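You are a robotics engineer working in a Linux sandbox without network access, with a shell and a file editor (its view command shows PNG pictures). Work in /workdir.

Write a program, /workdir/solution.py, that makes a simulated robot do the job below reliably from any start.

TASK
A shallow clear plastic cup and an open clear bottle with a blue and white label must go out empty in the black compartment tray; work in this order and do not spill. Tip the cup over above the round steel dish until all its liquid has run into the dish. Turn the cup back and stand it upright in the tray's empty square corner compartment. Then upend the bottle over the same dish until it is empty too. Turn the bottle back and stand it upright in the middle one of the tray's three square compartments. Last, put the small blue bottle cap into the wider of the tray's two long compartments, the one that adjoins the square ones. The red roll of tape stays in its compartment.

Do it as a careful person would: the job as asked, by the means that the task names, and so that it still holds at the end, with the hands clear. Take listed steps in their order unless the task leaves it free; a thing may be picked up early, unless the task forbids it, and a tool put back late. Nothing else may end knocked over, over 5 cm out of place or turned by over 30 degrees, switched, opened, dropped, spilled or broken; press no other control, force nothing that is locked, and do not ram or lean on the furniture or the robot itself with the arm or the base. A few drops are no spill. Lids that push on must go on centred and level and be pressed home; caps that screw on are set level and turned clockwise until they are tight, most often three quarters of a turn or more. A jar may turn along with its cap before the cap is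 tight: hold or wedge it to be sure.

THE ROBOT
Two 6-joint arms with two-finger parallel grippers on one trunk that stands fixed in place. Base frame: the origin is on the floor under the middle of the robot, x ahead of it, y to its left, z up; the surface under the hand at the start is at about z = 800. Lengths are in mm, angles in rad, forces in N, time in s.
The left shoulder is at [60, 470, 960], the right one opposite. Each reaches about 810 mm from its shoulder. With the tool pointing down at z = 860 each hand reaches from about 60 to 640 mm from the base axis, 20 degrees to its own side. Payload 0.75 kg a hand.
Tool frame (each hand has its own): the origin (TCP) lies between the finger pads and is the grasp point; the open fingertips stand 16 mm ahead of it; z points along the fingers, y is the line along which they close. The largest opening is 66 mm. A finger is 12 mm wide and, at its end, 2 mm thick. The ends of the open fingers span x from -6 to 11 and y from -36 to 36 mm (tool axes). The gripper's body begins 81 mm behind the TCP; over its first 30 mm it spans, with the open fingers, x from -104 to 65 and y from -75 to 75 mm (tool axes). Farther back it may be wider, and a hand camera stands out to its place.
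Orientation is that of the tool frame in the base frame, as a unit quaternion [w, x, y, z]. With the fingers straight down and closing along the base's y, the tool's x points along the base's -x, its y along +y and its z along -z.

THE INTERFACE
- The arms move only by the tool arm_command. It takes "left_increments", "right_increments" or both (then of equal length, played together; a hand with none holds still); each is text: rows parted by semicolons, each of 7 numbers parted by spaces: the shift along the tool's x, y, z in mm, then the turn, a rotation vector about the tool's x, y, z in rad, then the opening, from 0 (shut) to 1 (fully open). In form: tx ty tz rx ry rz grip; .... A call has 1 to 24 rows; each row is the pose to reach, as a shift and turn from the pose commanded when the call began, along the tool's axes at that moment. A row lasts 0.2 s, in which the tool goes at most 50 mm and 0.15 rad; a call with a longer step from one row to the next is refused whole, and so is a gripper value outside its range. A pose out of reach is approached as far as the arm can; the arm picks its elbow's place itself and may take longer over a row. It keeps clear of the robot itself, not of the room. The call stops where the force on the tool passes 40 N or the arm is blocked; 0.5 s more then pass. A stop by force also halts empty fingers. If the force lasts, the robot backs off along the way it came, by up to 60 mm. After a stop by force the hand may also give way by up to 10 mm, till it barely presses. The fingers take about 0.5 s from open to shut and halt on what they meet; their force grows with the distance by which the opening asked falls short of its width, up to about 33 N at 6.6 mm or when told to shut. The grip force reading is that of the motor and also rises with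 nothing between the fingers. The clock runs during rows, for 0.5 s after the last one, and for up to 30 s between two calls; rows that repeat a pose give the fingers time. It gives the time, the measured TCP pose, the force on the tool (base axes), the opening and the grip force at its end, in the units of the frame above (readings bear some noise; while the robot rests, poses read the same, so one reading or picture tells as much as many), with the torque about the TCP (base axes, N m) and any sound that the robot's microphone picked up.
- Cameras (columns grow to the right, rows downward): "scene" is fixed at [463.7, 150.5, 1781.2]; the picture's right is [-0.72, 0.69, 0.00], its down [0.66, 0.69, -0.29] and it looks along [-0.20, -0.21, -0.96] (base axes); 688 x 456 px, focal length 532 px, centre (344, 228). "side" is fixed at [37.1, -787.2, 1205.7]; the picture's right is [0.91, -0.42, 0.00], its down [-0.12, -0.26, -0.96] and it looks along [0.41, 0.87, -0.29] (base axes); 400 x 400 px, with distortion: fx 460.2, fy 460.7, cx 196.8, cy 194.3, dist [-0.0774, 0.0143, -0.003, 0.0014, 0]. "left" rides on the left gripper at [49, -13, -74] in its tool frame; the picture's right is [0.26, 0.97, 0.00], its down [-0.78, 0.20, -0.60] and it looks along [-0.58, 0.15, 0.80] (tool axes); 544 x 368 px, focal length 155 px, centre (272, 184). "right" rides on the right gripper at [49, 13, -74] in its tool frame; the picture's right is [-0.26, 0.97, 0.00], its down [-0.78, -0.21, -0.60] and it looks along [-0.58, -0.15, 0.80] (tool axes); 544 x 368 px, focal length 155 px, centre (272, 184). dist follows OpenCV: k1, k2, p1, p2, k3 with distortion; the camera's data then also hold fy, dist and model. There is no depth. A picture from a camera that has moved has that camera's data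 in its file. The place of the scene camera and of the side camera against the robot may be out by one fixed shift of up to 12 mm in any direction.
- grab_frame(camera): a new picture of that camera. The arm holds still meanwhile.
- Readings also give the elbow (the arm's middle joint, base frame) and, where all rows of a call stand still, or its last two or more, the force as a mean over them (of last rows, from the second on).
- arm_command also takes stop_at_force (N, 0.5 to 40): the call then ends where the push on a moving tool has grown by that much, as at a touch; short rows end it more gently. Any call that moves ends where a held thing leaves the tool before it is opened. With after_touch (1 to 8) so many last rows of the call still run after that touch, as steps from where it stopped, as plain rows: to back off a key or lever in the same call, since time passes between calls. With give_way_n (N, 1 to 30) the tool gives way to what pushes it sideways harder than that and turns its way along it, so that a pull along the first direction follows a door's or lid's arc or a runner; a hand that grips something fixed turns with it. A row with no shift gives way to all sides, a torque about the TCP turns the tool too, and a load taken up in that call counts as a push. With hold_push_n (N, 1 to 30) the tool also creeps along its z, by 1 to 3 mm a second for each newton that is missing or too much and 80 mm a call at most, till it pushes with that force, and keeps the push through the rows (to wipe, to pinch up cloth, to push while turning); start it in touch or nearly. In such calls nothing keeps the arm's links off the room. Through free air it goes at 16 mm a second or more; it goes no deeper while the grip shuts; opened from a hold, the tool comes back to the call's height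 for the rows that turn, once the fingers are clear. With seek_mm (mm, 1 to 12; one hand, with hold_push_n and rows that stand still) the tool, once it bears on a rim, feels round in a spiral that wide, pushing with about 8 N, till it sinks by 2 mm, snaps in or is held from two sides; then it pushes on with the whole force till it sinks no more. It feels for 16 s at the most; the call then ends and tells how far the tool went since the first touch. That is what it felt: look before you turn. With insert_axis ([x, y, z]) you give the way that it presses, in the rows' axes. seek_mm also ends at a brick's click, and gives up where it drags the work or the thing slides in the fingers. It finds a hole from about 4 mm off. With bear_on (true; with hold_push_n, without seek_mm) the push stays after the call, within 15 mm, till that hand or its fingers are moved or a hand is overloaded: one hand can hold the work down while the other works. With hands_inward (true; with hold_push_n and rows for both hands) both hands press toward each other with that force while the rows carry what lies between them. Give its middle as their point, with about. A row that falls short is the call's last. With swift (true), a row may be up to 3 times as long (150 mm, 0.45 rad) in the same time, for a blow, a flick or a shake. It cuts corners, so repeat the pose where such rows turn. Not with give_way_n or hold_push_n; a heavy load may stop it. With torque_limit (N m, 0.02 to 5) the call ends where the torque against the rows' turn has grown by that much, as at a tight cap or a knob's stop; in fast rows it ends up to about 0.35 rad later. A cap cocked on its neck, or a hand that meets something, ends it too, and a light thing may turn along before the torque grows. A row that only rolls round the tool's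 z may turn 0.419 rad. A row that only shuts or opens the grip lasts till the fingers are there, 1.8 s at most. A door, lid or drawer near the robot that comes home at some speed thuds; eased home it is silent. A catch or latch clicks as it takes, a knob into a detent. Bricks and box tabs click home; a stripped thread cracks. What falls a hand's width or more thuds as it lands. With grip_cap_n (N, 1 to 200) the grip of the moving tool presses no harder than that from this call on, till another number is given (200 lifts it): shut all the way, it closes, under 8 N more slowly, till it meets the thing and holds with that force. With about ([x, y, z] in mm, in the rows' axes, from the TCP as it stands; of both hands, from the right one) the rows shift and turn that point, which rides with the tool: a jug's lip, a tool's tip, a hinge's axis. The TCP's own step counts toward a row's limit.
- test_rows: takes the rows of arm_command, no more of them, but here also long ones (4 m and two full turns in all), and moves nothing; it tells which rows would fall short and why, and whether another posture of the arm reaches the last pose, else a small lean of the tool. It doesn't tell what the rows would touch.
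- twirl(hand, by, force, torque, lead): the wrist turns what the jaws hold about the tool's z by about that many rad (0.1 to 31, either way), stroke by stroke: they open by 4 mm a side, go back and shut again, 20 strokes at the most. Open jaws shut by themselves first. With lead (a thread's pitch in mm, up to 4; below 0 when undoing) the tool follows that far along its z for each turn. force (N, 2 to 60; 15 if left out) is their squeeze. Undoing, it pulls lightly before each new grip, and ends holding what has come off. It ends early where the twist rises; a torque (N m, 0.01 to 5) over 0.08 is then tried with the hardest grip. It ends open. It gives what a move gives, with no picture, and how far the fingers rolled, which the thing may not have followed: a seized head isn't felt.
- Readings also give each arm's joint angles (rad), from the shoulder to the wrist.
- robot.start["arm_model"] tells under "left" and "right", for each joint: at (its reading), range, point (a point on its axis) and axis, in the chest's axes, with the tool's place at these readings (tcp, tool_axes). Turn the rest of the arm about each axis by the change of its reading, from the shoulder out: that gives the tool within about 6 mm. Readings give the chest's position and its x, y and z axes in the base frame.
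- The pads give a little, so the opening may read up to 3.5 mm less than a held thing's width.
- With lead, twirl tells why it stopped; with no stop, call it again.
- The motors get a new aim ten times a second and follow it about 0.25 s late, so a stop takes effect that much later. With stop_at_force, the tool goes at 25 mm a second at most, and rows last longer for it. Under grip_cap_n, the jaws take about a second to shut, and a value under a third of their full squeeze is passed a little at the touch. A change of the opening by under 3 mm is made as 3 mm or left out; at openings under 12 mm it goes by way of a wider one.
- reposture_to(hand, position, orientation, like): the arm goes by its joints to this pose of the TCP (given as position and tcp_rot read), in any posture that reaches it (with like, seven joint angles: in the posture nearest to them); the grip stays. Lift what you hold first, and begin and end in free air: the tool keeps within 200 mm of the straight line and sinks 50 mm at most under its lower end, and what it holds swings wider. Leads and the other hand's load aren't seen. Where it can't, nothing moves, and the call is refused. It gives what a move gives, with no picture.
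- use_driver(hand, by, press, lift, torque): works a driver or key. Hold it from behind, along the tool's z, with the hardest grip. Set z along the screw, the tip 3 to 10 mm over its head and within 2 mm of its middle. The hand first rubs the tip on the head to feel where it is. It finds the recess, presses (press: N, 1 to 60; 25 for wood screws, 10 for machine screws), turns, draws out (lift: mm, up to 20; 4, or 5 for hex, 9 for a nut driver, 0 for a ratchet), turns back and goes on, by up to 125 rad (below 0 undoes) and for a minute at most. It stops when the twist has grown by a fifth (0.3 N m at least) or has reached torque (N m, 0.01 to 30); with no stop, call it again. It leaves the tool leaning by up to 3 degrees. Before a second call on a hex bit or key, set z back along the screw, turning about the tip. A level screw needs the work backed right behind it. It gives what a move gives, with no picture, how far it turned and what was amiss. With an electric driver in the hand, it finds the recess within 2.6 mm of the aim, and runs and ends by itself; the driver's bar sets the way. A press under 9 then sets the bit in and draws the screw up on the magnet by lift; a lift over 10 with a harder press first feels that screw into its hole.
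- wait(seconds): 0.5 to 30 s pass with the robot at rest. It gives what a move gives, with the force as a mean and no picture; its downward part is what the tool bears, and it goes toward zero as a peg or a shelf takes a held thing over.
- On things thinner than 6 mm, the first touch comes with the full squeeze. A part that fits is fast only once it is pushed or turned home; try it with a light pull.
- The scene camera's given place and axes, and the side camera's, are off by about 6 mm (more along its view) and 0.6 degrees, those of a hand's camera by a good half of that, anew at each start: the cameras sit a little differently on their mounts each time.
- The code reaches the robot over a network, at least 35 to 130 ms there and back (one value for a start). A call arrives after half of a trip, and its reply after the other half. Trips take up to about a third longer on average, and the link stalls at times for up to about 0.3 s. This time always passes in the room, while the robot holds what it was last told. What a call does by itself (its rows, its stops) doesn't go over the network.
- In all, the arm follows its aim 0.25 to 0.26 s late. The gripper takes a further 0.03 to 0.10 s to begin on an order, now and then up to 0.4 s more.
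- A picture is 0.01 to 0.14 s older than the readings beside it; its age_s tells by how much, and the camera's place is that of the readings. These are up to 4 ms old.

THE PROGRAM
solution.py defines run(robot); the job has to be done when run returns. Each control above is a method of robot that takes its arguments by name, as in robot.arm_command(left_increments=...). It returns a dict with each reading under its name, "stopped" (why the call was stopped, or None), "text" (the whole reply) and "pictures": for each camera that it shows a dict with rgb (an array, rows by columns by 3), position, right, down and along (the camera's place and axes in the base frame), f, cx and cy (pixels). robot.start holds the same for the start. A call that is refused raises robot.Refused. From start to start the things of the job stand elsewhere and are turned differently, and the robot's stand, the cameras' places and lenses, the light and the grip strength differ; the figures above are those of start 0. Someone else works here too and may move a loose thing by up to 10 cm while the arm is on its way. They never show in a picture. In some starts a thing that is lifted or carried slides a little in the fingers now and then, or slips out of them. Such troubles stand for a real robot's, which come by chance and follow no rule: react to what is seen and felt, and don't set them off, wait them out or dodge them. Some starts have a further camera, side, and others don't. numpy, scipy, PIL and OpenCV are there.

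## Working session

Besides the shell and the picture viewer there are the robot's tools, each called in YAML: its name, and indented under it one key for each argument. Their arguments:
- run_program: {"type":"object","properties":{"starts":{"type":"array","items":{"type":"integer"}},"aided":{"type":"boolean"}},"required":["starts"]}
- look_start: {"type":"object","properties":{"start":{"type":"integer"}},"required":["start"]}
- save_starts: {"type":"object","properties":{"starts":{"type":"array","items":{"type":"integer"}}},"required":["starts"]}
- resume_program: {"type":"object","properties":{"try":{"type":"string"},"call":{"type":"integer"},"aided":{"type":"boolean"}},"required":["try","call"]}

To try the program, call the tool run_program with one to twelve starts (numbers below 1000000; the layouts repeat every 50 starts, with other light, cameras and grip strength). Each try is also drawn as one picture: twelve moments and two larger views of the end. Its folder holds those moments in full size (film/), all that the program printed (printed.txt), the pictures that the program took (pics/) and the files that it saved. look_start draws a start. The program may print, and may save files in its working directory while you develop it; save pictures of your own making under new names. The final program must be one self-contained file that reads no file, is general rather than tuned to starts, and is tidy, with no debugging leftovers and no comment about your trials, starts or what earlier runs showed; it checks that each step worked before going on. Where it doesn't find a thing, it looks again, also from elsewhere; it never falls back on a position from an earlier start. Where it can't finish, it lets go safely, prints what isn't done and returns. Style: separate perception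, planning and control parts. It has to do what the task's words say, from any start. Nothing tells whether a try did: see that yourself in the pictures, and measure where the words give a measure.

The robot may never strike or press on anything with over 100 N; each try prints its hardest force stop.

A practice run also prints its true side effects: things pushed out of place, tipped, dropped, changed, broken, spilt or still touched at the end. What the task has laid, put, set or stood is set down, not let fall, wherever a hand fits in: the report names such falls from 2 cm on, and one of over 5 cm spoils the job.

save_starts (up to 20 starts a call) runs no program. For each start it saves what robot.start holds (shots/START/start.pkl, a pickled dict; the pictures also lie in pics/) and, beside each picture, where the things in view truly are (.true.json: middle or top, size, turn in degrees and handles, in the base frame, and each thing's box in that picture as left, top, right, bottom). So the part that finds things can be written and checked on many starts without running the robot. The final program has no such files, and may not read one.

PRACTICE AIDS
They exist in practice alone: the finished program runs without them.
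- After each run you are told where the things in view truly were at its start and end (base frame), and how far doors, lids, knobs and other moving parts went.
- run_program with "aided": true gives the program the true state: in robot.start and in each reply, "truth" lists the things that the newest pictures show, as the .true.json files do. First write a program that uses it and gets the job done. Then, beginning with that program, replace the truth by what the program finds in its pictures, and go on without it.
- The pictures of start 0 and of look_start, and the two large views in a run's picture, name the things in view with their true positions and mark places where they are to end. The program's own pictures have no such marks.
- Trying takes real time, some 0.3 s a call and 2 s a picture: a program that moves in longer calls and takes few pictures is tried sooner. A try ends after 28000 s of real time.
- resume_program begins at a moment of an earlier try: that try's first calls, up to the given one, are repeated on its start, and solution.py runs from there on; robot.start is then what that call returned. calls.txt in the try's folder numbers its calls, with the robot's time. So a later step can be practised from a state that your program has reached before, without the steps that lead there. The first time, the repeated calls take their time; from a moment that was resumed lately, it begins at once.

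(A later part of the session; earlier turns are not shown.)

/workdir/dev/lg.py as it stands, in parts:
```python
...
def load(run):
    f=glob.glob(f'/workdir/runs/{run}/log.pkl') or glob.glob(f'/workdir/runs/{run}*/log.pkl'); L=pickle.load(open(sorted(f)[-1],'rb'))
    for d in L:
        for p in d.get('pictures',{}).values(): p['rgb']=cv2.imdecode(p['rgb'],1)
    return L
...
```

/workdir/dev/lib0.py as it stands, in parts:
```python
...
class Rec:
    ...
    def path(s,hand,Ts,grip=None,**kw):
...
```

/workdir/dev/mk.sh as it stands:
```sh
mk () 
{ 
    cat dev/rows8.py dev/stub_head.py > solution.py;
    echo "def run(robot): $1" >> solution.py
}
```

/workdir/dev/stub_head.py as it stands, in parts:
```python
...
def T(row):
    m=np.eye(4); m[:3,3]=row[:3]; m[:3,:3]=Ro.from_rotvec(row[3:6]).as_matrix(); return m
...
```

resume_program:
  try: "016_start8"
  call: 23

```text
start 8: the program ran to its end; ended at 104 s after 8 calls; force stops 0; side effects: scrap cup is still touched; picture: runs/040_start8/film.png
truly, at the start (base frame, mm): clear scrap cup middle [330.0, 266.0, 816.0], turned -23.0 degrees; steel dish middle [339.0, 56.0, 818.0], turned 139.0 degrees; tray top [347.0, -106.0, 804.0], turned -90.0 degrees; alcohol bottle middle [463.0, 181.0, 874.0], turned -155.0 degrees; tray top [347.0, -180.0, 804.0], turned -90.0 degrees; lid middle [490.0, 60.0, 808.0], turned -90.0 degrees; tray top [406.0, -180.0, 804.0], turned -90.0 degrees; parts tray middle [385.0, -180.0, 817.0], turned -90.0 degrees; insulating tape middle [347.0, -254.0, 813.0], turned -90.0 degrees; blue battery plug middle [585.0, -29.0, 804.0], turned 0.0 degrees; flight battery middle [585.0, 100.0, 814.0], turned -90.0 degrees; red lead of the blue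 battery middle [596.0, 25.0, 804.0]; black lead of the blue battery middle [606.0, 25.0, 803.0]
truly, at the end (base frame, mm): clear scrap cup middle [316.0, 34.0, 865.0], turned -134.0 degrees; steel dish middle [339.0, 56.0, 818.0], turned 139.0 degrees; tray top [347.0, -106.0, 804.0], turned -90.0 degrees; alcohol bottle middle [463.0, 181.0, 874.0], turned -155.0 degrees; tray top [347.0, -180.0, 804.0], turned -90.0 degrees; lid middle [490.0, 60.0, 808.0], turned -90.0 degrees; tray top [406.0, -180.0, 804.0], turned -90.0 degrees; parts tray middle [385.0, -180.0, 817.0], turned -90.0 degrees; insulating tape middle [347.0, -254.0, 813.0], turned -90.0 degrees; blue battery plug middle [585.0, -29.0, 804.0], turned 0.0 degrees; flight battery middle [585.0, 100.0, 814.0], turned -90.0 degrees; red lead of the blue battery middle [596.0, 25.0, 804.0]; black lead of the blue battery middle [606.0, 25.0, 803.0]; tail tricopter motor middle [627.0, -483.0, 866.0], turned to -0.0 degrees (shut 0.0, open 360.0); clockwise spare propeller middle [390.0, -660.0, 803.0], turned -78.0 degrees; anticlockwise spare propeller middle [330.0, -660.0, 803.0], turned -96.0 degrees
truly, parts that move: tail tricopter motor turns from 0 (shut) to 360 (open) degrees: -0 at the start, -0 to -0 on the way, -0 at the end; arming switch slides from 0 (shut) to 10 (open) mm: 0 at the start, 0 to 0 on the way, 0 at the end; pitch stick turns from -26 (shut) to 26 (open) degrees: 0 at the start, 0 to 0 on the way, 0 at the end
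```

```bash
cd /workdir; . dev/mk.sh; mk "pour(robot,up=45)"
```

```text
(no output)
```

resume_program:
  try: "016_start8"
  call: 22

```text
start 8: the program ran to its end; ended at 99 s after 8 calls; force stops 0; side effects: scrap cup is still touched; something was spilt; picture: runs/041_start8/film.png
truly, at the start (base frame, mm): clear scrap cup middle [330.0, 266.0, 816.0], turned -23.0 degrees; steel dish middle [339.0, 56.0, 818.0], turned 139.0 degrees; tray top [347.0, -106.0, 804.0], turned -90.0 degrees; alcohol bottle middle [463.0, 181.0, 874.0], turned -155.0 degrees; tray top [347.0, -180.0, 804.0], turned -90.0 degrees; lid middle [490.0, 60.0, 808.0], turned -90.0 degrees; tray top [406.0, -180.0, 804.0], turned -90.0 degrees; parts tray middle [385.0, -180.0, 817.0], turned -90.0 degrees; insulating tape middle [347.0, -254.0, 813.0], turned -90.0 degrees; blue battery plug middle [585.0, -29.0, 804.0], turned 0.0 degrees; flight battery middle [585.0, 100.0, 814.0], turned -90.0 degrees; red lead of the blue battery middle [596.0, 25.0, 804.0]; black lead of the blue battery middle [606.0, 25.0, 803.0]
truly, at the end (base frame, mm): clear scrap cup middle [314.0, 34.0, 905.0], turned -135.0 degrees; steel dish middle [339.0, 56.0, 818.0], turned 139.0 degrees; tray top [347.0, -106.0, 804.0], turned -90.0 degrees; alcohol bottle middle [463.0, 181.0, 874.0], turned -155.0 degrees; tray top [347.0, -180.0, 804.0], turned -90.0 degrees; lid middle [490.0, 60.0, 808.0], turned -90.0 degrees; tray top [406.0, -180.0, 804.0], turned -90.0 degrees; parts tray middle [385.0, -180.0, 817.0], turned -90.0 degrees; insulating tape middle [347.0, -254.0, 813.0], turned -90.0 degrees; blue battery plug middle [585.0, -29.0, 804.0],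 turned 0.0 degrees; flight battery middle [585.0, 100.0, 814.0], turned -90.0 degrees; red lead of the blue battery middle [596.0, 25.0, 804.0]; black lead of the blue battery middle [606.0, 25.0, 803.0]; tail tricopter motor middle [627.0, -483.0, 866.0], turned to -0.0 degrees (shut 0.0, open 360.0); clockwise spare propeller middle [390.0, -660.0, 803.0], turned -78.0 degrees; anticlockwise spare propeller middle [330.0, -660.0, 803.0], turned -96.0 degrees
truly, parts that move: tail tricopter motor turns from 0 (shut) to 360 (open) degrees: -0 at the start, -0 to -0 on the way, -0 at the end; arming switch slides from 0 (shut) to 10 (open) mm: 0 at the start, 0 to 0 on the way, 0 at the end; pitch stick turns from -26 (shut) to 26 (open) degrees: 0 at the start, 0 to 0 on the way, 0 at the end
```

```bash
cd /workdir; . dev/mk.sh; mk "pour(robot,up=45,ahead=-12,side=-6)"
```

```text
(no output)
```

resume_program:
  try: "016_start8"
  call: 22

```text
start 8: the program ran to its end; ended at 91 s after 8 calls; force stops 0; side effects: scrap cup is still touched; something was spilt; picture: runs/042_start8/film.png
truly, at the start (base frame, mm): clear scrap cup middle [330.0, 266.0, 816.0], turned -23.0 degrees; steel dish middle [339.0, 56.0, 818.0], turned 139.0 degrees; tray top [347.0, -106.0, 804.0], turned -90.0 degrees; alcohol bottle middle [463.0, 181.0, 874.0], turned -155.0 degrees; tray top [347.0, -180.0, 804.0], turned -90.0 degrees; lid middle [490.0, 60.0, 808.0], turned -90.0 degrees; tray top [406.0, -180.0, 804.0], turned -90.0 degrees; parts tray middle [385.0, -180.0, 817.0], turned -90.0 degrees; insulating tape middle [347.0, -254.0, 813.0], turned -90.0 degrees; blue battery plug middle [585.0, -29.0, 804.0], turned 0.0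 degrees; flight battery middle [585.0, 100.0, 814.0], turned -90.0 degrees; red lead of the blue battery middle [596.0, 25.0, 804.0]; black lead of the blue battery middle [606.0, 25.0, 803.0]
truly, at the end (base frame, mm): clear scrap cup middle [318.0, 10.0, 927.0], turned -131.0 degrees; steel dish middle [339.0, 56.0, 818.0], turned 139.0 degrees; tray top [347.0, -106.0, 804.0], turned -90.0 degrees; alcohol bottle middle [463.0, 181.0, 874.0], turned -155.0 degrees; tray top [347.0, -180.0, 804.0], turned -90.0 degrees; lid middle [490.0, 60.0, 808.0], turned -90.0 degrees; tray top [406.0, -180.0, 804.0], turned -90.0 degrees; parts tray middle [385.0, -180.0, 817.0], turned -90.0 degrees; insulating tape middle [347.0, -254.0, 813.0], turned -90.0 degrees; blue battery plug middle [585.0, -29.0, 804.0], turned 0.0 degrees; flight battery middle [585.0, 100.0, 814.0], turned -90.0 degrees; red lead of the blue battery middle [596.0, 25.0, 804.0]; black lead of the blue battery middle [606.0, 25.0, 803.0]; tail tricopter motor middle [627.0, -483.0, 866.0], turned to -0.0 degrees (shut 0.0, open 360.0); clockwise spare propeller middle [390.0, -660.0, 803.0], turned -78.0 degrees; anticlockwise spare propeller middle [330.0, -660.0, 803.0], turned -96.0 degrees
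truly, parts that move: tail tricopter motor turns from 0 (shut) to 360 (open) degrees: -0 at the start, -0 to -0 on the way, -0 at the end
```

```bash
cd /workdir; . dev/mk.sh; mk "pour(robot,up=20)"
```

```text
(no output)
```

resume_program:
  try: "016_start8"
  call: 22

```text
start 8: the program ran to its end; ended at 98 s after 8 calls; force stops 0; side effects: scrap cup is still touched; picture: runs/043_start8/film.png
truly, at the start (base frame, mm): clear scrap cup middle [330.0, 266.0, 816.0], turned -23.0 degrees; steel dish middle [339.0, 56.0, 818.0], turned 139.0 degrees; tray top [347.0, -106.0, 804.0], turned -90.0 degrees; alcohol bottle middle [463.0, 181.0, 874.0], turned -155.0 degrees; tray top [347.0, -180.0, 804.0], turned -90.0 degrees; lid middle [490.0, 60.0, 808.0], turned -90.0 degrees; tray top [406.0, -180.0, 804.0], turned -90.0 degrees; parts tray middle [385.0, -180.0, 817.0], turned -90.0 degrees; insulating tape middle [347.0, -254.0, 813.0], turned -90.0 degrees; blue battery plug middle [585.0, -29.0, 804.0], turned 0.0 degrees; flight battery middle [585.0, 100.0, 814.0], turned -90.0 degrees; red lead of the blue battery middle [596.0, 25.0, 804.0]; black lead of the blue battery middle [606.0, 25.0, 803.0]
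truly, at the end (base frame, mm): clear scrap cup middle [314.0, 33.0, 885.0], turned -133.0 degrees; steel dish middle [339.0, 56.0, 818.0], turned 139.0 degrees; tray top [347.0, -106.0, 804.0], turned -90.0 degrees; alcohol bottle middle [463.0, 181.0, 874.0], turned -155.0 degrees; tray top [347.0, -180.0, 804.0], turned -90.0 degrees; lid middle [490.0, 60.0, 808.0], turned -90.0 degrees; tray top [406.0, -180.0, 804.0], turned -90.0 degrees; parts tray middle [385.0, -180.0, 817.0], turned -90.0 degrees; insulating tape middle [347.0, -254.0, 813.0], turned -90.0 degrees; blue battery plug middle [585.0, -29.0, 804.0], turned 0.0 degrees; flight battery middle [585.0, 100.0, 814.0], turned -90.0 degrees; red lead of the blue battery middle [596.0, 25.0, 804.0]; black lead of the blue battery middle [606.0, 25.0, 803.0]; tail tricopter motor middle [627.0, -483.0, 866.0], turned to -0.0 degrees (shut 0.0, open 360.0); clockwise spare propeller middle [390.0, -660.0, 803.0], turned -78.0 degrees; anticlockwise spare propeller middle [330.0, -660.0, 803.0], turned -96.0 degrees
truly, parts that move: tail tricopter motor turns from 0 (shut) to 360 (open) degrees: -0 at the start, -0 to -0 on the way, -0 at the end; arming switch slides from 0 (shut) to 10 (open) mm: 0 at the start, 0 to 0 on the way, 0 at the end; pitch stick turns from -26 (shut) to 26 (open) degrees: 0 at the start, 0 to 0 on the way, 0 at the end
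```

```bash
cd /workdir; . dev/mk.sh; mk "pour(robot,up=10)"
```

```text
(no output)
```

resume_program:
  try: "016_start8"
  call: 22

```text
start 8: the program ran to its end; ended at 98 s after 8 calls; force stops 0; side effects: scrap cup is still touched; picture: runs/044_start8/film.png
truly, at the start (base frame, mm): clear scrap cup middle [330.0, 266.0, 816.0], turned -23.0 degrees; steel dish middle [339.0, 56.0, 818.0], turned 139.0 degrees; tray top [347.0, -106.0, 804.0], turned -90.0 degrees; alcohol bottle middle [463.0, 181.0, 874.0], turned -155.0 degrees; tray top [347.0, -180.0, 804.0], turned -90.0 degrees; lid middle [490.0, 60.0, 808.0], turned -90.0 degrees; tray top [406.0, -180.0, 804.0], turned -90.0 degrees; parts tray middle [385.0, -180.0, 817.0], turned -90.0 degrees; insulating tape middle [347.0, -254.0, 813.0], turned -90.0 degrees; blue battery plug middle [585.0, -29.0, 804.0], turned 0.0 degrees; flight battery middle [585.0, 100.0, 814.0], turned -90.0 degrees; red lead of the blue battery middle [596.0, 25.0, 804.0]; black lead of the blue battery middle [606.0, 25.0, 803.0]
truly, at the end (base frame, mm): clear scrap cup middle [315.0, 35.0, 874.0], turned -133.0 degrees; steel dish middle [339.0, 56.0, 818.0], turned 139.0 degrees; tray top [347.0, -106.0, 804.0], turned -90.0 degrees; alcohol bottle middle [463.0, 181.0, 874.0], turned -155.0 degrees; tray top [347.0, -180.0, 804.0], turned -90.0 degrees; lid middle [490.0, 60.0, 808.0], turned -90.0 degrees; tray top [406.0, -180.0, 804.0], turned -90.0 degrees; parts tray middle [385.0, -180.0, 817.0], turned -90.0 degrees; insulating tape middle [347.0, -254.0, 813.0], turned -90.0 degrees; blue battery plug middle [585.0, -29.0, 804.0], turned 0.0 degrees;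 flight battery middle [585.0, 100.0, 814.0], turned -90.0 degrees; red lead of the blue battery middle [596.0, 25.0, 804.0]; black lead of the blue battery middle [606.0, 25.0, 803.0]; tail tricopter motor middle [627.0, -483.0, 866.0], turned to -0.0 degrees (shut 0.0, open 360.0); clockwise spare propeller middle [390.0, -660.0, 803.0], turned -78.0 degrees; anticlockwise spare propeller middle [330.0, -660.0, 803.0], turned -96.0 degrees
truly, parts that move: tail tricopter motor turns from 0 (shut) to 360 (open) degrees: -0 at the start, -0 to -0 on the way, -0 at the end; arming switch slides from 0 (shut) to 10 (open) mm: 0 at the start, 0 to 0 on the way, 0 at the end; pitch stick turns from -26 (shut) to 26 (open) degrees: 0 at the start, 0 to 0 on the way, 0 at the end
```

```bash
cd /workdir; python3 -c "
import cv2,glob,numpy as np
o=[]
for n in ('047','048'):
    a,b=[cv2.imread(f'runs/{r}_start8/pics/{n}_scene.png').astype(np.float32) for r in ('038','037')]
    d=np.clip(128+10*(a-b),0,255); print(np.std((a-b)[300:330,380:420]))
    o.append(cv2.resize(d[150:380,220:460].astype(np.uint8),None,fx=3.7,fy=3.7,interpolation=cv2.INTER_NEAREST))
cv2.imwrite('dev/m1.png',np.hstack(o))
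"
```

```text
0.21505365
0.20087752
```

View /workdir/dev/m1.png

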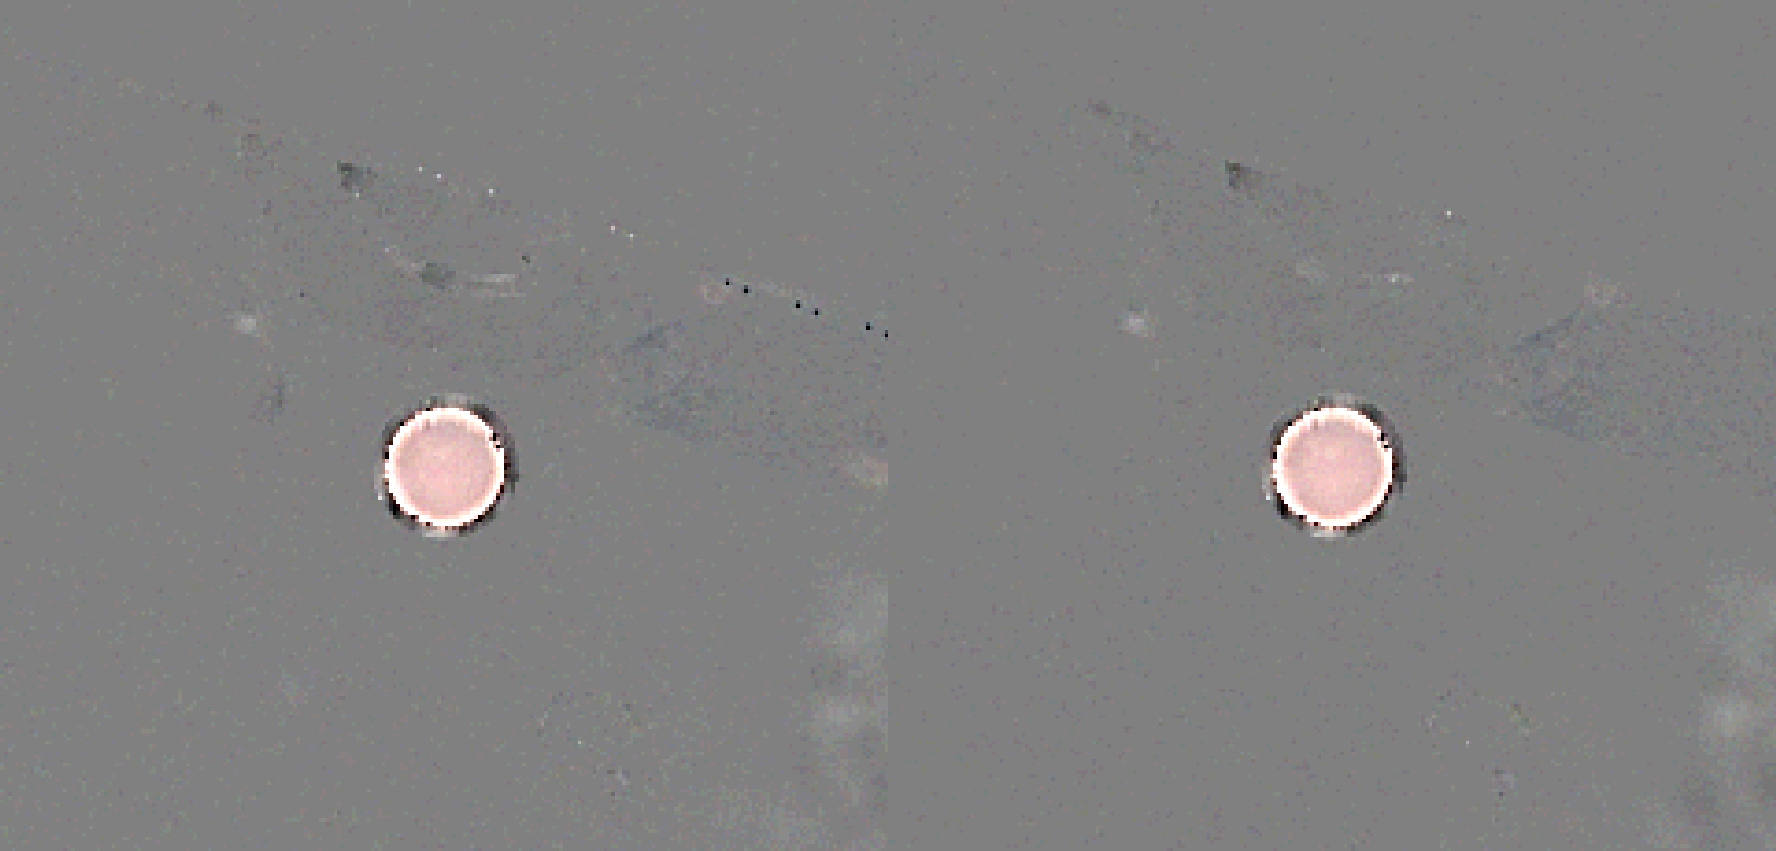

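```bash
cd /workdir; cat >> dev/stub_head.py <<'EOF'
def shake(robot,amp=50,n=4):
    w,x,y,z=robot.start['left_tcp_rot']; Rt=Ro.from_quat([x,y,z,w]).as_matrix()
    up=Rt.T@np.array([0,0,1.])
    hs=[.33,.66,1,1,0,0]*n
    r=robot.arm_command(left_increments='; '.join('%.3f %.3f %.3f 0 0 0 0'%tuple(up*amp*h) for h in hs),swift=True); print(r['stopped'])
    robot.grab_frame(camera='left')
EOF
. dev/mk.sh; mk "shake(robot,60); pour(robot,ids=(44,45,46)); robot.grab_frame(camera='left')"
```

```text
(no output)
```

resume_program:
  try: "016_start8"
  call: 27

```text
start 8: the program ran to its end; ended at 105 s after 7 calls; force stops 0; side effects: scrap cup is still touched; something was spilt; picture: runs/045_start8/film.png
truly, at the start (base frame, mm): clear scrap cup middle [330.0, 266.0, 816.0], turned -23.0 degrees; steel dish middle [339.0, 56.0, 818.0], turned 139.0 degrees; tray top [347.0, -106.0, 804.0], turned -90.0 degrees; alcohol bottle middle [463.0, 181.0, 874.0], turned -155.0 degrees; tray top [347.0, -180.0, 804.0], turned -90.0 degrees; lid middle [490.0, 60.0, 808.0], turned -90.0 degrees; tray top [406.0, -180.0, 804.0], turned -90.0 degrees; parts tray middle [385.0, -180.0, 817.0], turned -90.0 degrees; insulating tape middle [347.0, -254.0, 813.0], turned -90.0 degrees; blue battery plug middle [585.0, -29.0, 804.0], turned 0.0 degrees; flight battery middle [585.0, 100.0, 814.0], turned -90.0 degrees; red lead of the blue battery middle [596.0, 25.0, 804.0]; black lead of the blue battery middle [606.0, 25.0, 803.0]
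truly, at the end (base frame, mm): clear scrap cup middle [316.0, 32.0, 866.0], turned -134.0 degrees; steel dish middle [339.0, 56.0, 818.0], turned 139.0 degrees; tray top [347.0, -106.0, 804.0], turned -90.0 degrees; alcohol bottle middle [463.0, 181.0, 874.0], turned -155.0 degrees; tray top [347.0, -180.0, 804.0], turned -90.0 degrees; lid middle [490.0, 60.0, 808.0], turned -90.0 degrees; tray top [406.0, -180.0, 804.0], turned -90.0 degrees; parts tray middle [385.0, -180.0, 817.0], turned -90.0 degrees; insulating tape middle [347.0, -254.0, 813.0], turned -90.0 degrees; blue battery plug middle [585.0, -29.0, 804.0], turned 0.0 degrees; flight battery middle [585.0, 100.0, 814.0], turned -90.0 degrees; red lead of the blue battery middle [596.0, 25.0, 804.0]; black lead of the blue battery middle [606.0, 25.0, 803.0]; tail tricopter motor middle [627.0, -483.0, 866.0], turned to -0.0 degrees (shut 0.0, open 360.0); clockwise spare propeller middle [390.0, -660.0, 803.0], turned -78.0 degrees; anticlockwise spare propeller middle [330.0, -660.0, 803.0], turned -96.0 degrees
truly, parts that move: tail tricopter motor turns from 0 (shut) to 360 (open) degrees: -0 at the start, -0 to -0 on the way, -0 at the end; arming switch slides from 0 (shut) to 10 (open) mm: 0 at the start, 0 to 0 on the way, 0 at the end; pitch stick turns from -26 (shut) to 26 (open) degrees: 0 at the start, 0 to 0 on the way, 0 at the end
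None
```

```bash
cd /workdir; python3 -c "
import cv2,glob,numpy as np
fs=['runs/016_start8/pics/036_left.png','runs/016_start8/pics/042_left.png']+sorted(glob.glob('runs/045_start8/pics/*left.png'))[-2:]
ims=[cv2.resize(cv2.imread(f)[80:210,260:430],None,fx=5,fy=5,interpolation=cv2.INTER_CUBIC) for f in fs]
cv2.imwrite('dev/m1.png',np.vstack([np.hstack(ims[k:k+2]) for k in (0,2)]))
"
```

```text
(no output)
```

View /workdir/dev/m1.png

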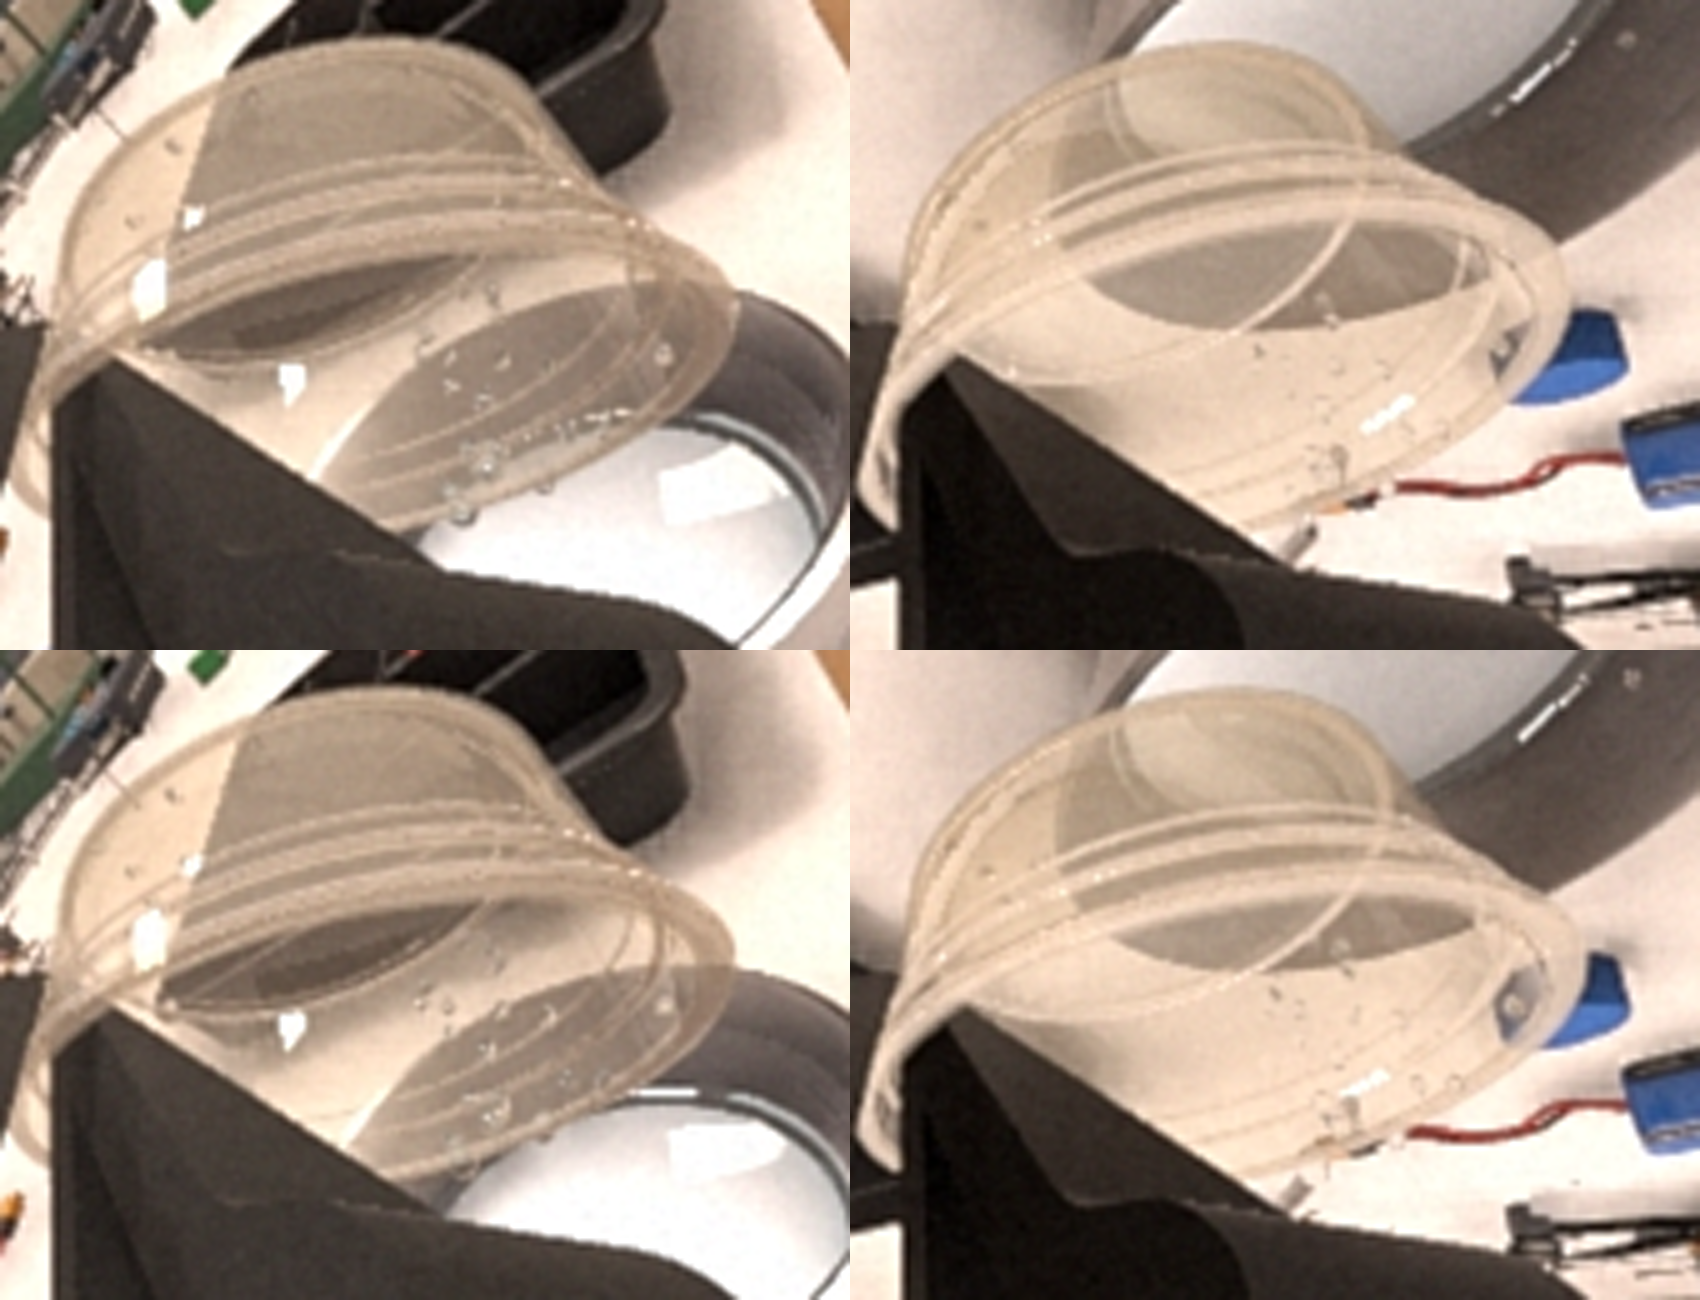

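```bash
cd /workdir; cat runs/016_start8/pics/042_left.json | tr -d ' \n' | cut -c1-400; echo; cat > solution.py <<'EOF'
import numpy as np
from scipy.spatial.transform import Rotation as Ro
def run(robot):
    w,x,y,z=ORI; R0=Ro.from_quat([x,y,z,w])
    for p,a in (([270,40,905],0),([280,150,880],-40),([360,150,880],-60),([300,210,870],-55)):
        x,y,z,w=(Ro.from_euler('z',a,degrees=True)*R0).as_quat()
        try: robot.reposture_to(hand='left',position=p,orientation=[w,x,y,z]); robot.grab_frame(camera='left')
        except robot.Refused as e: print(p,e)
EOF
python3 - <<'EOF'
import pickle
L=pickle.load(open('/workdir/runs/016_start8/log.pkl','rb'))
open('/workdir/solution.py','a').write('ORI=%s\n'%list(L[46]['left_tcp_rot']))
from scipy.spatial.transform import Rotation as Ro
w,x,y,z=L[46]['left_tcp_rot']; print(Ro.from_quat([x,y,z,w]).as_matrix().round(2))
EOF
```

```text
{"position":[221.7,73.5,916.6],"right":[0.7263,0.6866,-0.0327],"down":[0.2235,-0.1909,0.9558],"along":[0.6501,-0.7015,-0.2921],"f":155.1,"cx":272.0,"cy":184.0,"age_s":0.074}

[[-0.36  0.85  0.39]
 [ 0.73  0.52 -0.45]
 [-0.58  0.12 -0.8 ]]
```

```bash
cd /workdir; sed -i 's/(\[270,40,905\],0),(\[280,150,880\],-40),(\[360,150,880\],-60),(\[300,210,870\],-55)/([255,90,900],0),([265,150,875],0),([290,170,870],-25),([325,170,875],-55)/' solution.py
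```

```text
(no output)
```

resume_program:
  try: "016_start8"
  call: 31

```text
start 8: the program ran to its end; ended at 101 s after 6 calls; force stops 0; side effects: scrap cup is still touched; something was spilt; picture: runs/046_start8/film.png
truly, at the start (base frame, mm): clear scrap cup middle [330.0, 266.0, 816.0], turned -23.0 degrees; steel dish middle [339.0, 56.0, 818.0], turned 139.0 degrees; tray top [347.0, -106.0, 804.0], turned -90.0 degrees; alcohol bottle middle [463.0, 181.0, 874.0], turned -155.0 degrees; tray top [347.0, -180.0, 804.0], turned -90.0 degrees; lid middle [490.0, 60.0, 808.0], turned -90.0 degrees; tray top [406.0, -180.0, 804.0], turned -90.0 degrees; parts tray middle [385.0, -180.0, 817.0], turned -90.0 degrees; insulating tape middle [347.0, -254.0, 813.0], turned -90.0 degrees; blue battery plug middle [585.0, -29.0, 804.0], turned 0.0 degrees; flight battery middle [585.0, 100.0, 814.0], turned -90.0 degrees; red lead of the blue battery middle [596.0, 25.0, 804.0]; black lead of the blue battery middle [606.0, 25.0, 803.0]
truly, at the end (base frame, mm): clear scrap cup middle [301.0, 174.0, 841.0], turned -136.0 degrees; steel dish middle [339.0, 56.0, 818.0], turned 139.0 degrees; tray top [347.0, -106.0, 804.0], turned -90.0 degrees; alcohol bottle middle [463.0, 181.0, 874.0], turned -155.0 degrees; tray top [347.0, -180.0, 804.0], turned -90.0 degrees; lid middle [490.0, 60.0, 808.0], turned -90.0 degrees; tray top [406.0, -180.0, 804.0], turned -90.0 degrees; flight battery middle [585.0, 100.0, 814.0], turned -90.0 degrees; arming switch middle [579.0, 320.0, 840.0], slid to 0.0 (shut 0.0, open 10.0); red lead of the blue battery middle [596.0, 25.0, 804.0]; parts tray middle [385.0, -180.0, 817.0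], turned -90.0 degrees; tail tricopter motor middle [627.0, -483.0, 866.0], turned to -0.0 degrees (shut 0.0, open 360.0); black lead of the blue battery middle [606.0, 25.0, 803.0]; blue battery plug middle [585.0, -29.0, 804.0], turned 0.0 degrees; clockwise spare propeller middle [390.0, -660.0, 803.0], turned -78.0 degrees; anticlockwise spare propeller middle [330.0, -660.0, 803.0], turned -96.0 degrees
truly, parts that move: tail tricopter motor turns from 0 (shut) to 360 (open) degrees: -0 at the start, -0 to -0 on the way, -0 at the end; arming switch slides from 0 (shut) to 10 (open) mm: 0 at the start, 0 to 0 on the way, 0 at the end
[290, 170, 870] it found no way there; nothing moved
[325, 170, 875] it found no way there; nothing moved
```

```bash
cd /workdir; python3 -c "
import cv2,glob,numpy as np
fs=sorted(glob.glob('runs/046_start8/pics/*left.png'))[-4:]
ims=[cv2.resize(cv2.imread(f)[40:250,130:430],None,fx=3,fy=3,interpolation=cv2.INTER_CUBIC)[::-1,::-1] for f in fs]
cv2.imwrite('dev/m1.png',np.vstack([np.hstack(ims[k:k+2]) for k in (0,2)]))
"
```

```text
Traceback (most recent call last):
  File "<string>", line 5, in <module>
    cv2.imwrite('dev/m1.png',np.vstack([np.hstack(ims[k:k+2]) for k in (0,2)]))
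                             ~~~~~~~~~^^^^^^^^^^^^^^^^^^^^^^^^^^^^^^^^^^^^^^^^
ValueError: all the input array dimensions except for the concatenation axis must match exactly, but along dimension 1, the array at index 0 has size 1800 and the array at index 1 has size 900
```

View /workdir/dev/m1.png

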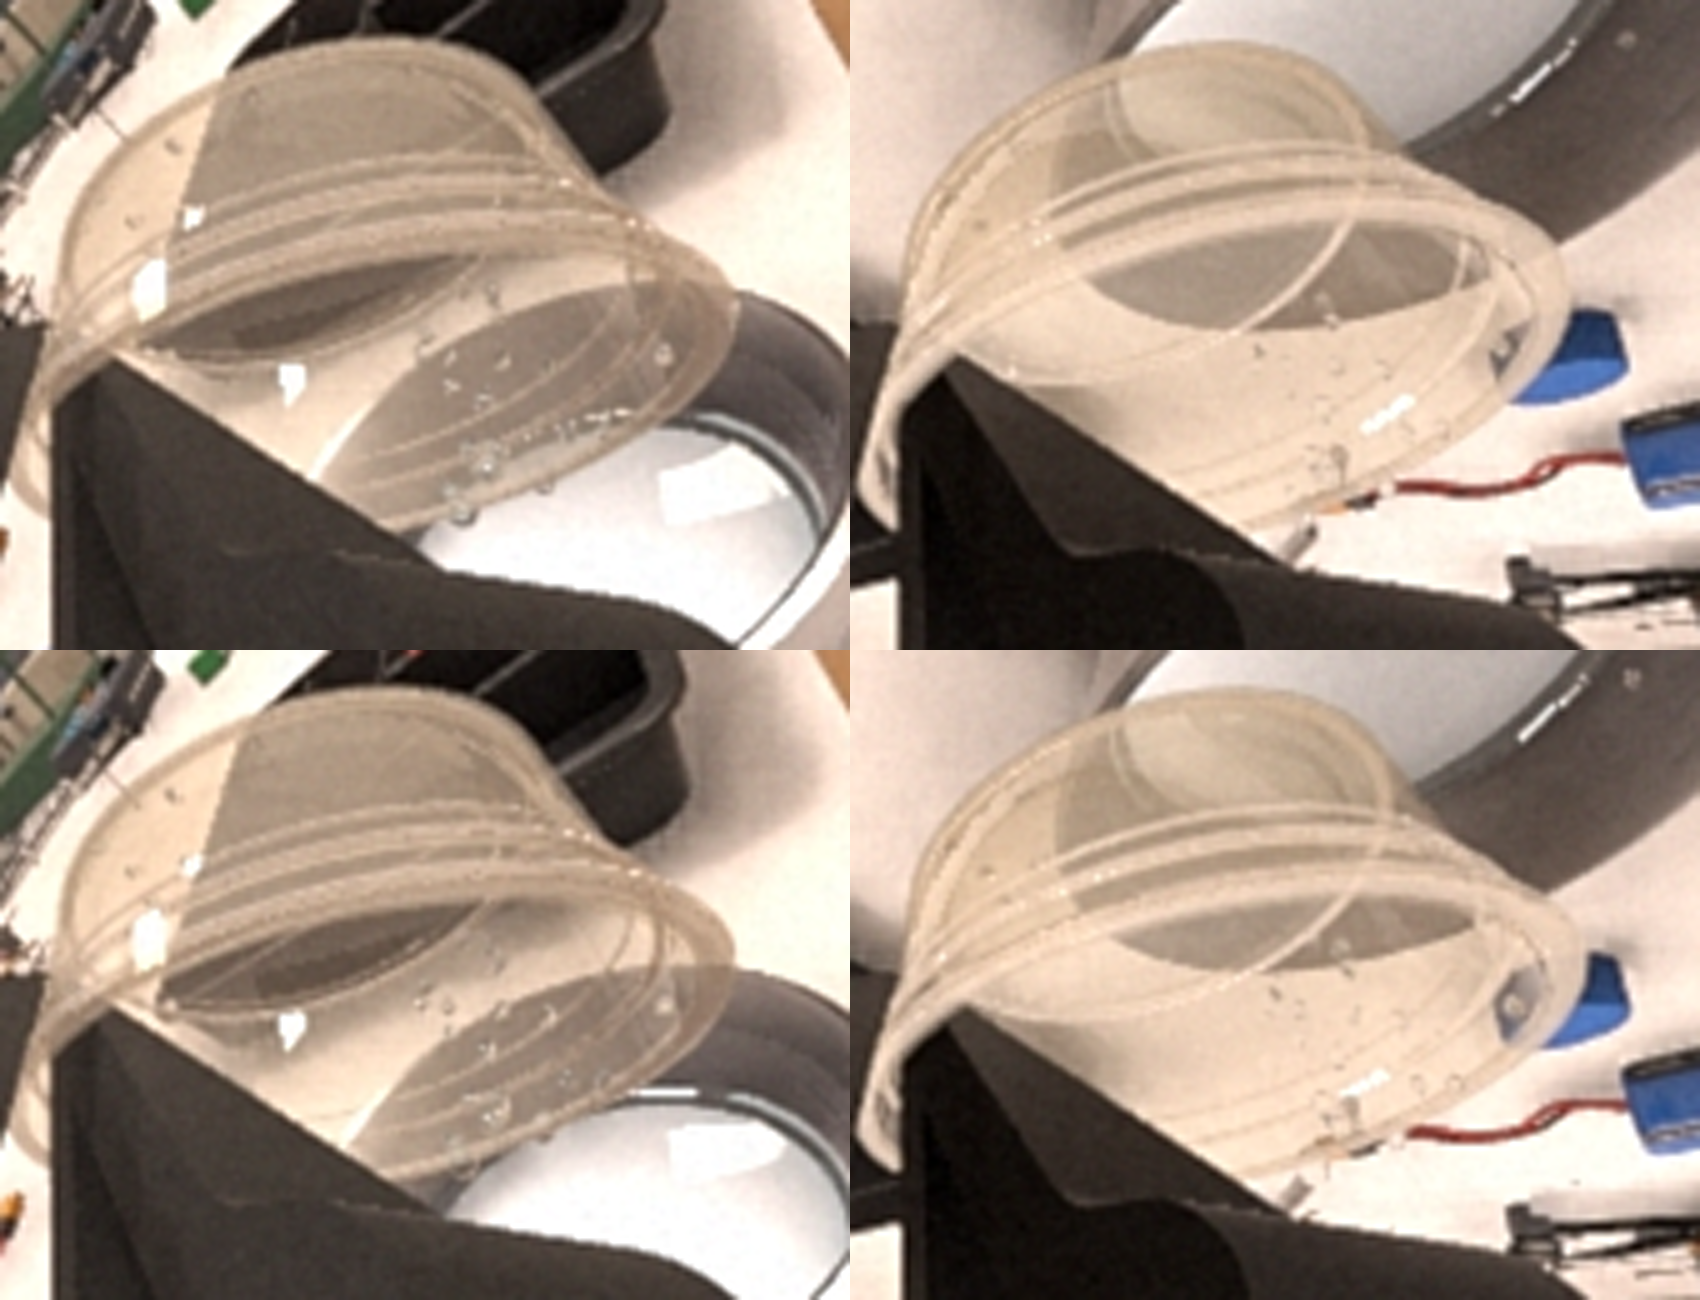

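```bash
cd /workdir; python3 -c "
import cv2,glob,numpy as np
fs=sorted(glob.glob('runs/046_start8/pics/*left.png'))[-2:]
ims=[cv2.resize(cv2.imread(f)[40:250,130:430],None,fx=3,fy=3,interpolation=cv2.INTER_CUBIC)[::-1,::-1] for f in fs]
cv2.imwrite('dev/m2.png',np.hstack(ims))
"
```

```text
(no output)
```

View /workdir/dev/m2.png

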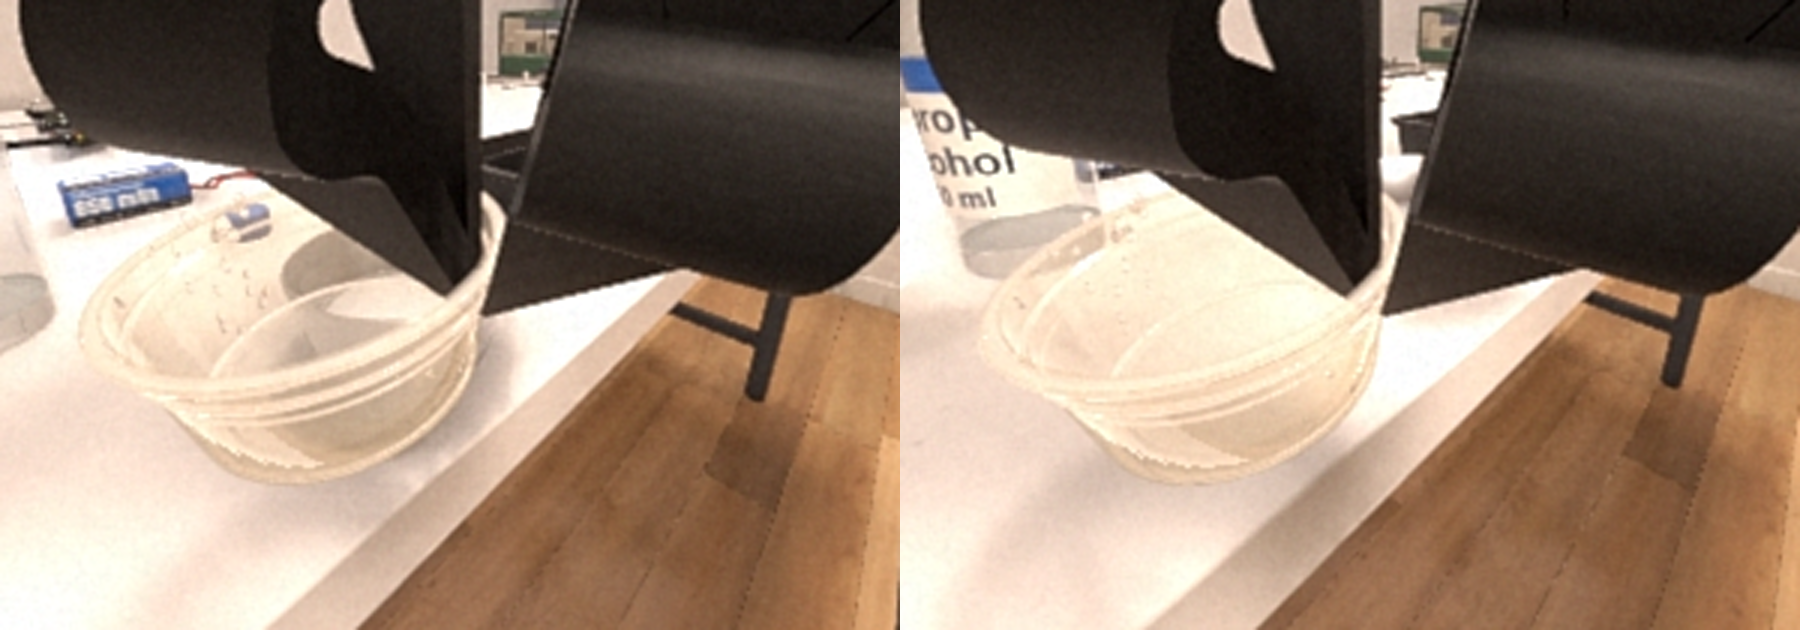

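```bash
cd /workdir; sed -i '/for p in (\[440,30,900\]/,$!b' dev/stub_head.py; python3 - <<'EOF'
import re
s=open('/workdir/dev/stub_head.py').read()
s=re.sub(r"    for p in \(\[440.*?camera='right'\)\n","",s,flags=re.S)
open('/workdir/dev/stub_head.py','w').write(s)
EOF
. dev/mk.sh; mk "pour(robot,up=45); inspect(robot)"; cat > dev/dd.py <<'EOF'
import cv2,glob,sys,numpy as np,os
o=[]
for r in sys.argv[1:]:
    fs=[os.path.basename(f) for f in sorted(glob.glob(f'/workdir/runs/{r}_start8/pics/*scene.png'))]; print(r,fs)
    n=[f for f in fs if os.path.exists('/workdir/runs/037_start8/pics/'+f)][0]
    a,b=[cv2.imread(f'/workdir/runs/{x}_start8/pics/{n}').astype(np.float32) for x in (r,'037')]
    d=np.clip(128+10*(a-b),0,255)
    f=sorted(glob.glob(f'/workdir/runs/{r}_start8/pics/*left.png'))[-1]
    o.append(np.hstack([cv2.resize(d[210:350,260:430].astype(np.uint8),(680,560),interpolation=cv2.INTER_NEAREST),cv2.resize(cv2.imread(f)[70:210,260:430],(680,560),interpolation=cv2.INTER_CUBIC)]))
cv2.imwrite('/workdir/dev/m2.png',np.vstack(o))
EOF
```

```text
(no output)
```

resume_program:
  try: "016_start8"
  call: 22

```text
start 8: the program ran to its end; ended at 103 s after 14 calls; force stops 0; side effects: scrap cup is still touched; something was spilt; picture: runs/047_start8/film.png
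truly, at the start (base frame, mm): clear scrap cup middle [330.0, 266.0, 816.0], turned -23.0 degrees; steel dish middle [339.0, 56.0, 818.0], turned 139.0 degrees; tray top [347.0, -106.0, 804.0], turned -90.0 degrees; alcohol bottle middle [463.0, 181.0, 874.0], turned -155.0 degrees; tray top [347.0, -180.0, 804.0], turned -90.0 degrees; lid middle [490.0, 60.0, 808.0], turned -90.0 degrees; tray top [406.0, -180.0, 804.0], turned -90.0 degrees; parts tray middle [385.0, -180.0, 817.0], turned -90.0 degrees; insulating tape middle [347.0, -254.0, 813.0], turned -90.0 degrees; blue battery plug middle [585.0, -29.0, 804.0], turned 0.0 degrees; flight battery middle [585.0, 100.0, 814.0], turned -90.0 degrees; red lead of the blue battery middle [596.0, 25.0, 804.0]; black lead of the blue battery middle [606.0, 25.0, 803.0]
truly, at the end (base frame, mm): clear scrap cup middle [284.0, 346.0, 958.0], turned -137.0 degrees; steel dish middle [339.0, 56.0, 818.0], turned 139.0 degrees; tray top [347.0, -106.0, 804.0], turned -90.0 degrees; alcohol bottle middle [463.0, 181.0, 874.0], turned -155.0 degrees; tray top [347.0, -180.0, 804.0], turned -90.0 degrees; lid middle [490.0, 60.0, 808.0], turned -90.0 degrees; tray top [406.0, -180.0, 804.0], turned -90.0 degrees; arming switch middle [579.0, 320.0, 840.0], slid to 0.0 (shut 0.0, open 10.0); beeper switch middle [579.0, 410.0, 840.0], slid to 0.0 (shut 0.0, open 10.0); tail tricopter motor middle [627.0, -483.0, 866.0], turned to -0.0 degrees (shut 0.0, open 360.0); clockwise spare propeller middle [390.0, -660.0, 803.0], turned -78.0 degrees; anticlockwise spare propeller middle [330.0, -660.0, 803.0], turned -96.0 degrees; marker pen middle [330.0, 660.0, 809.0], turned -80.0 degrees; insulating tape middle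 [347.0, -254.0, 813.0], turned -90.0 degrees; flight battery middle [490.0, -660.0, 814.0], turned -90.0 degrees; throttle stick middle [614.0, 403.0, 849.0], turned to -26.0 degrees (shut -26.0, open 26.0)
truly, parts that move: tail tricopter motor turns from 0 (shut) to 360 (open) degrees: -0 at the start, -0 to -0 on the way, -0 at the end; arming switch slides from 0 (shut) to 10 (open) mm: 0 at the start, 0 to 0 on the way, 0 at the end; pitch stick turns from -26 (shut) to 26 (open) degrees: 0 at the start, 0 to 0 on the way, 0 at the end; beeper switch slides from 0 (shut) to 10 (open) mm: 0 at the start, 0 to 0 on the way, 0 at the end; throttle stick turns from -26 (shut) to 26 (open) degrees: -26 at the start, -26 to -26 on the way, -26 at the end
```

```bash
cd /workdir; rm -f dev/m2.png; python3 dev/dd.py $(ls runs | tail -1 | cut -c1-3)
```

```text
047 ['049_scene.png', '050_scene.png', '051_scene.png']
```

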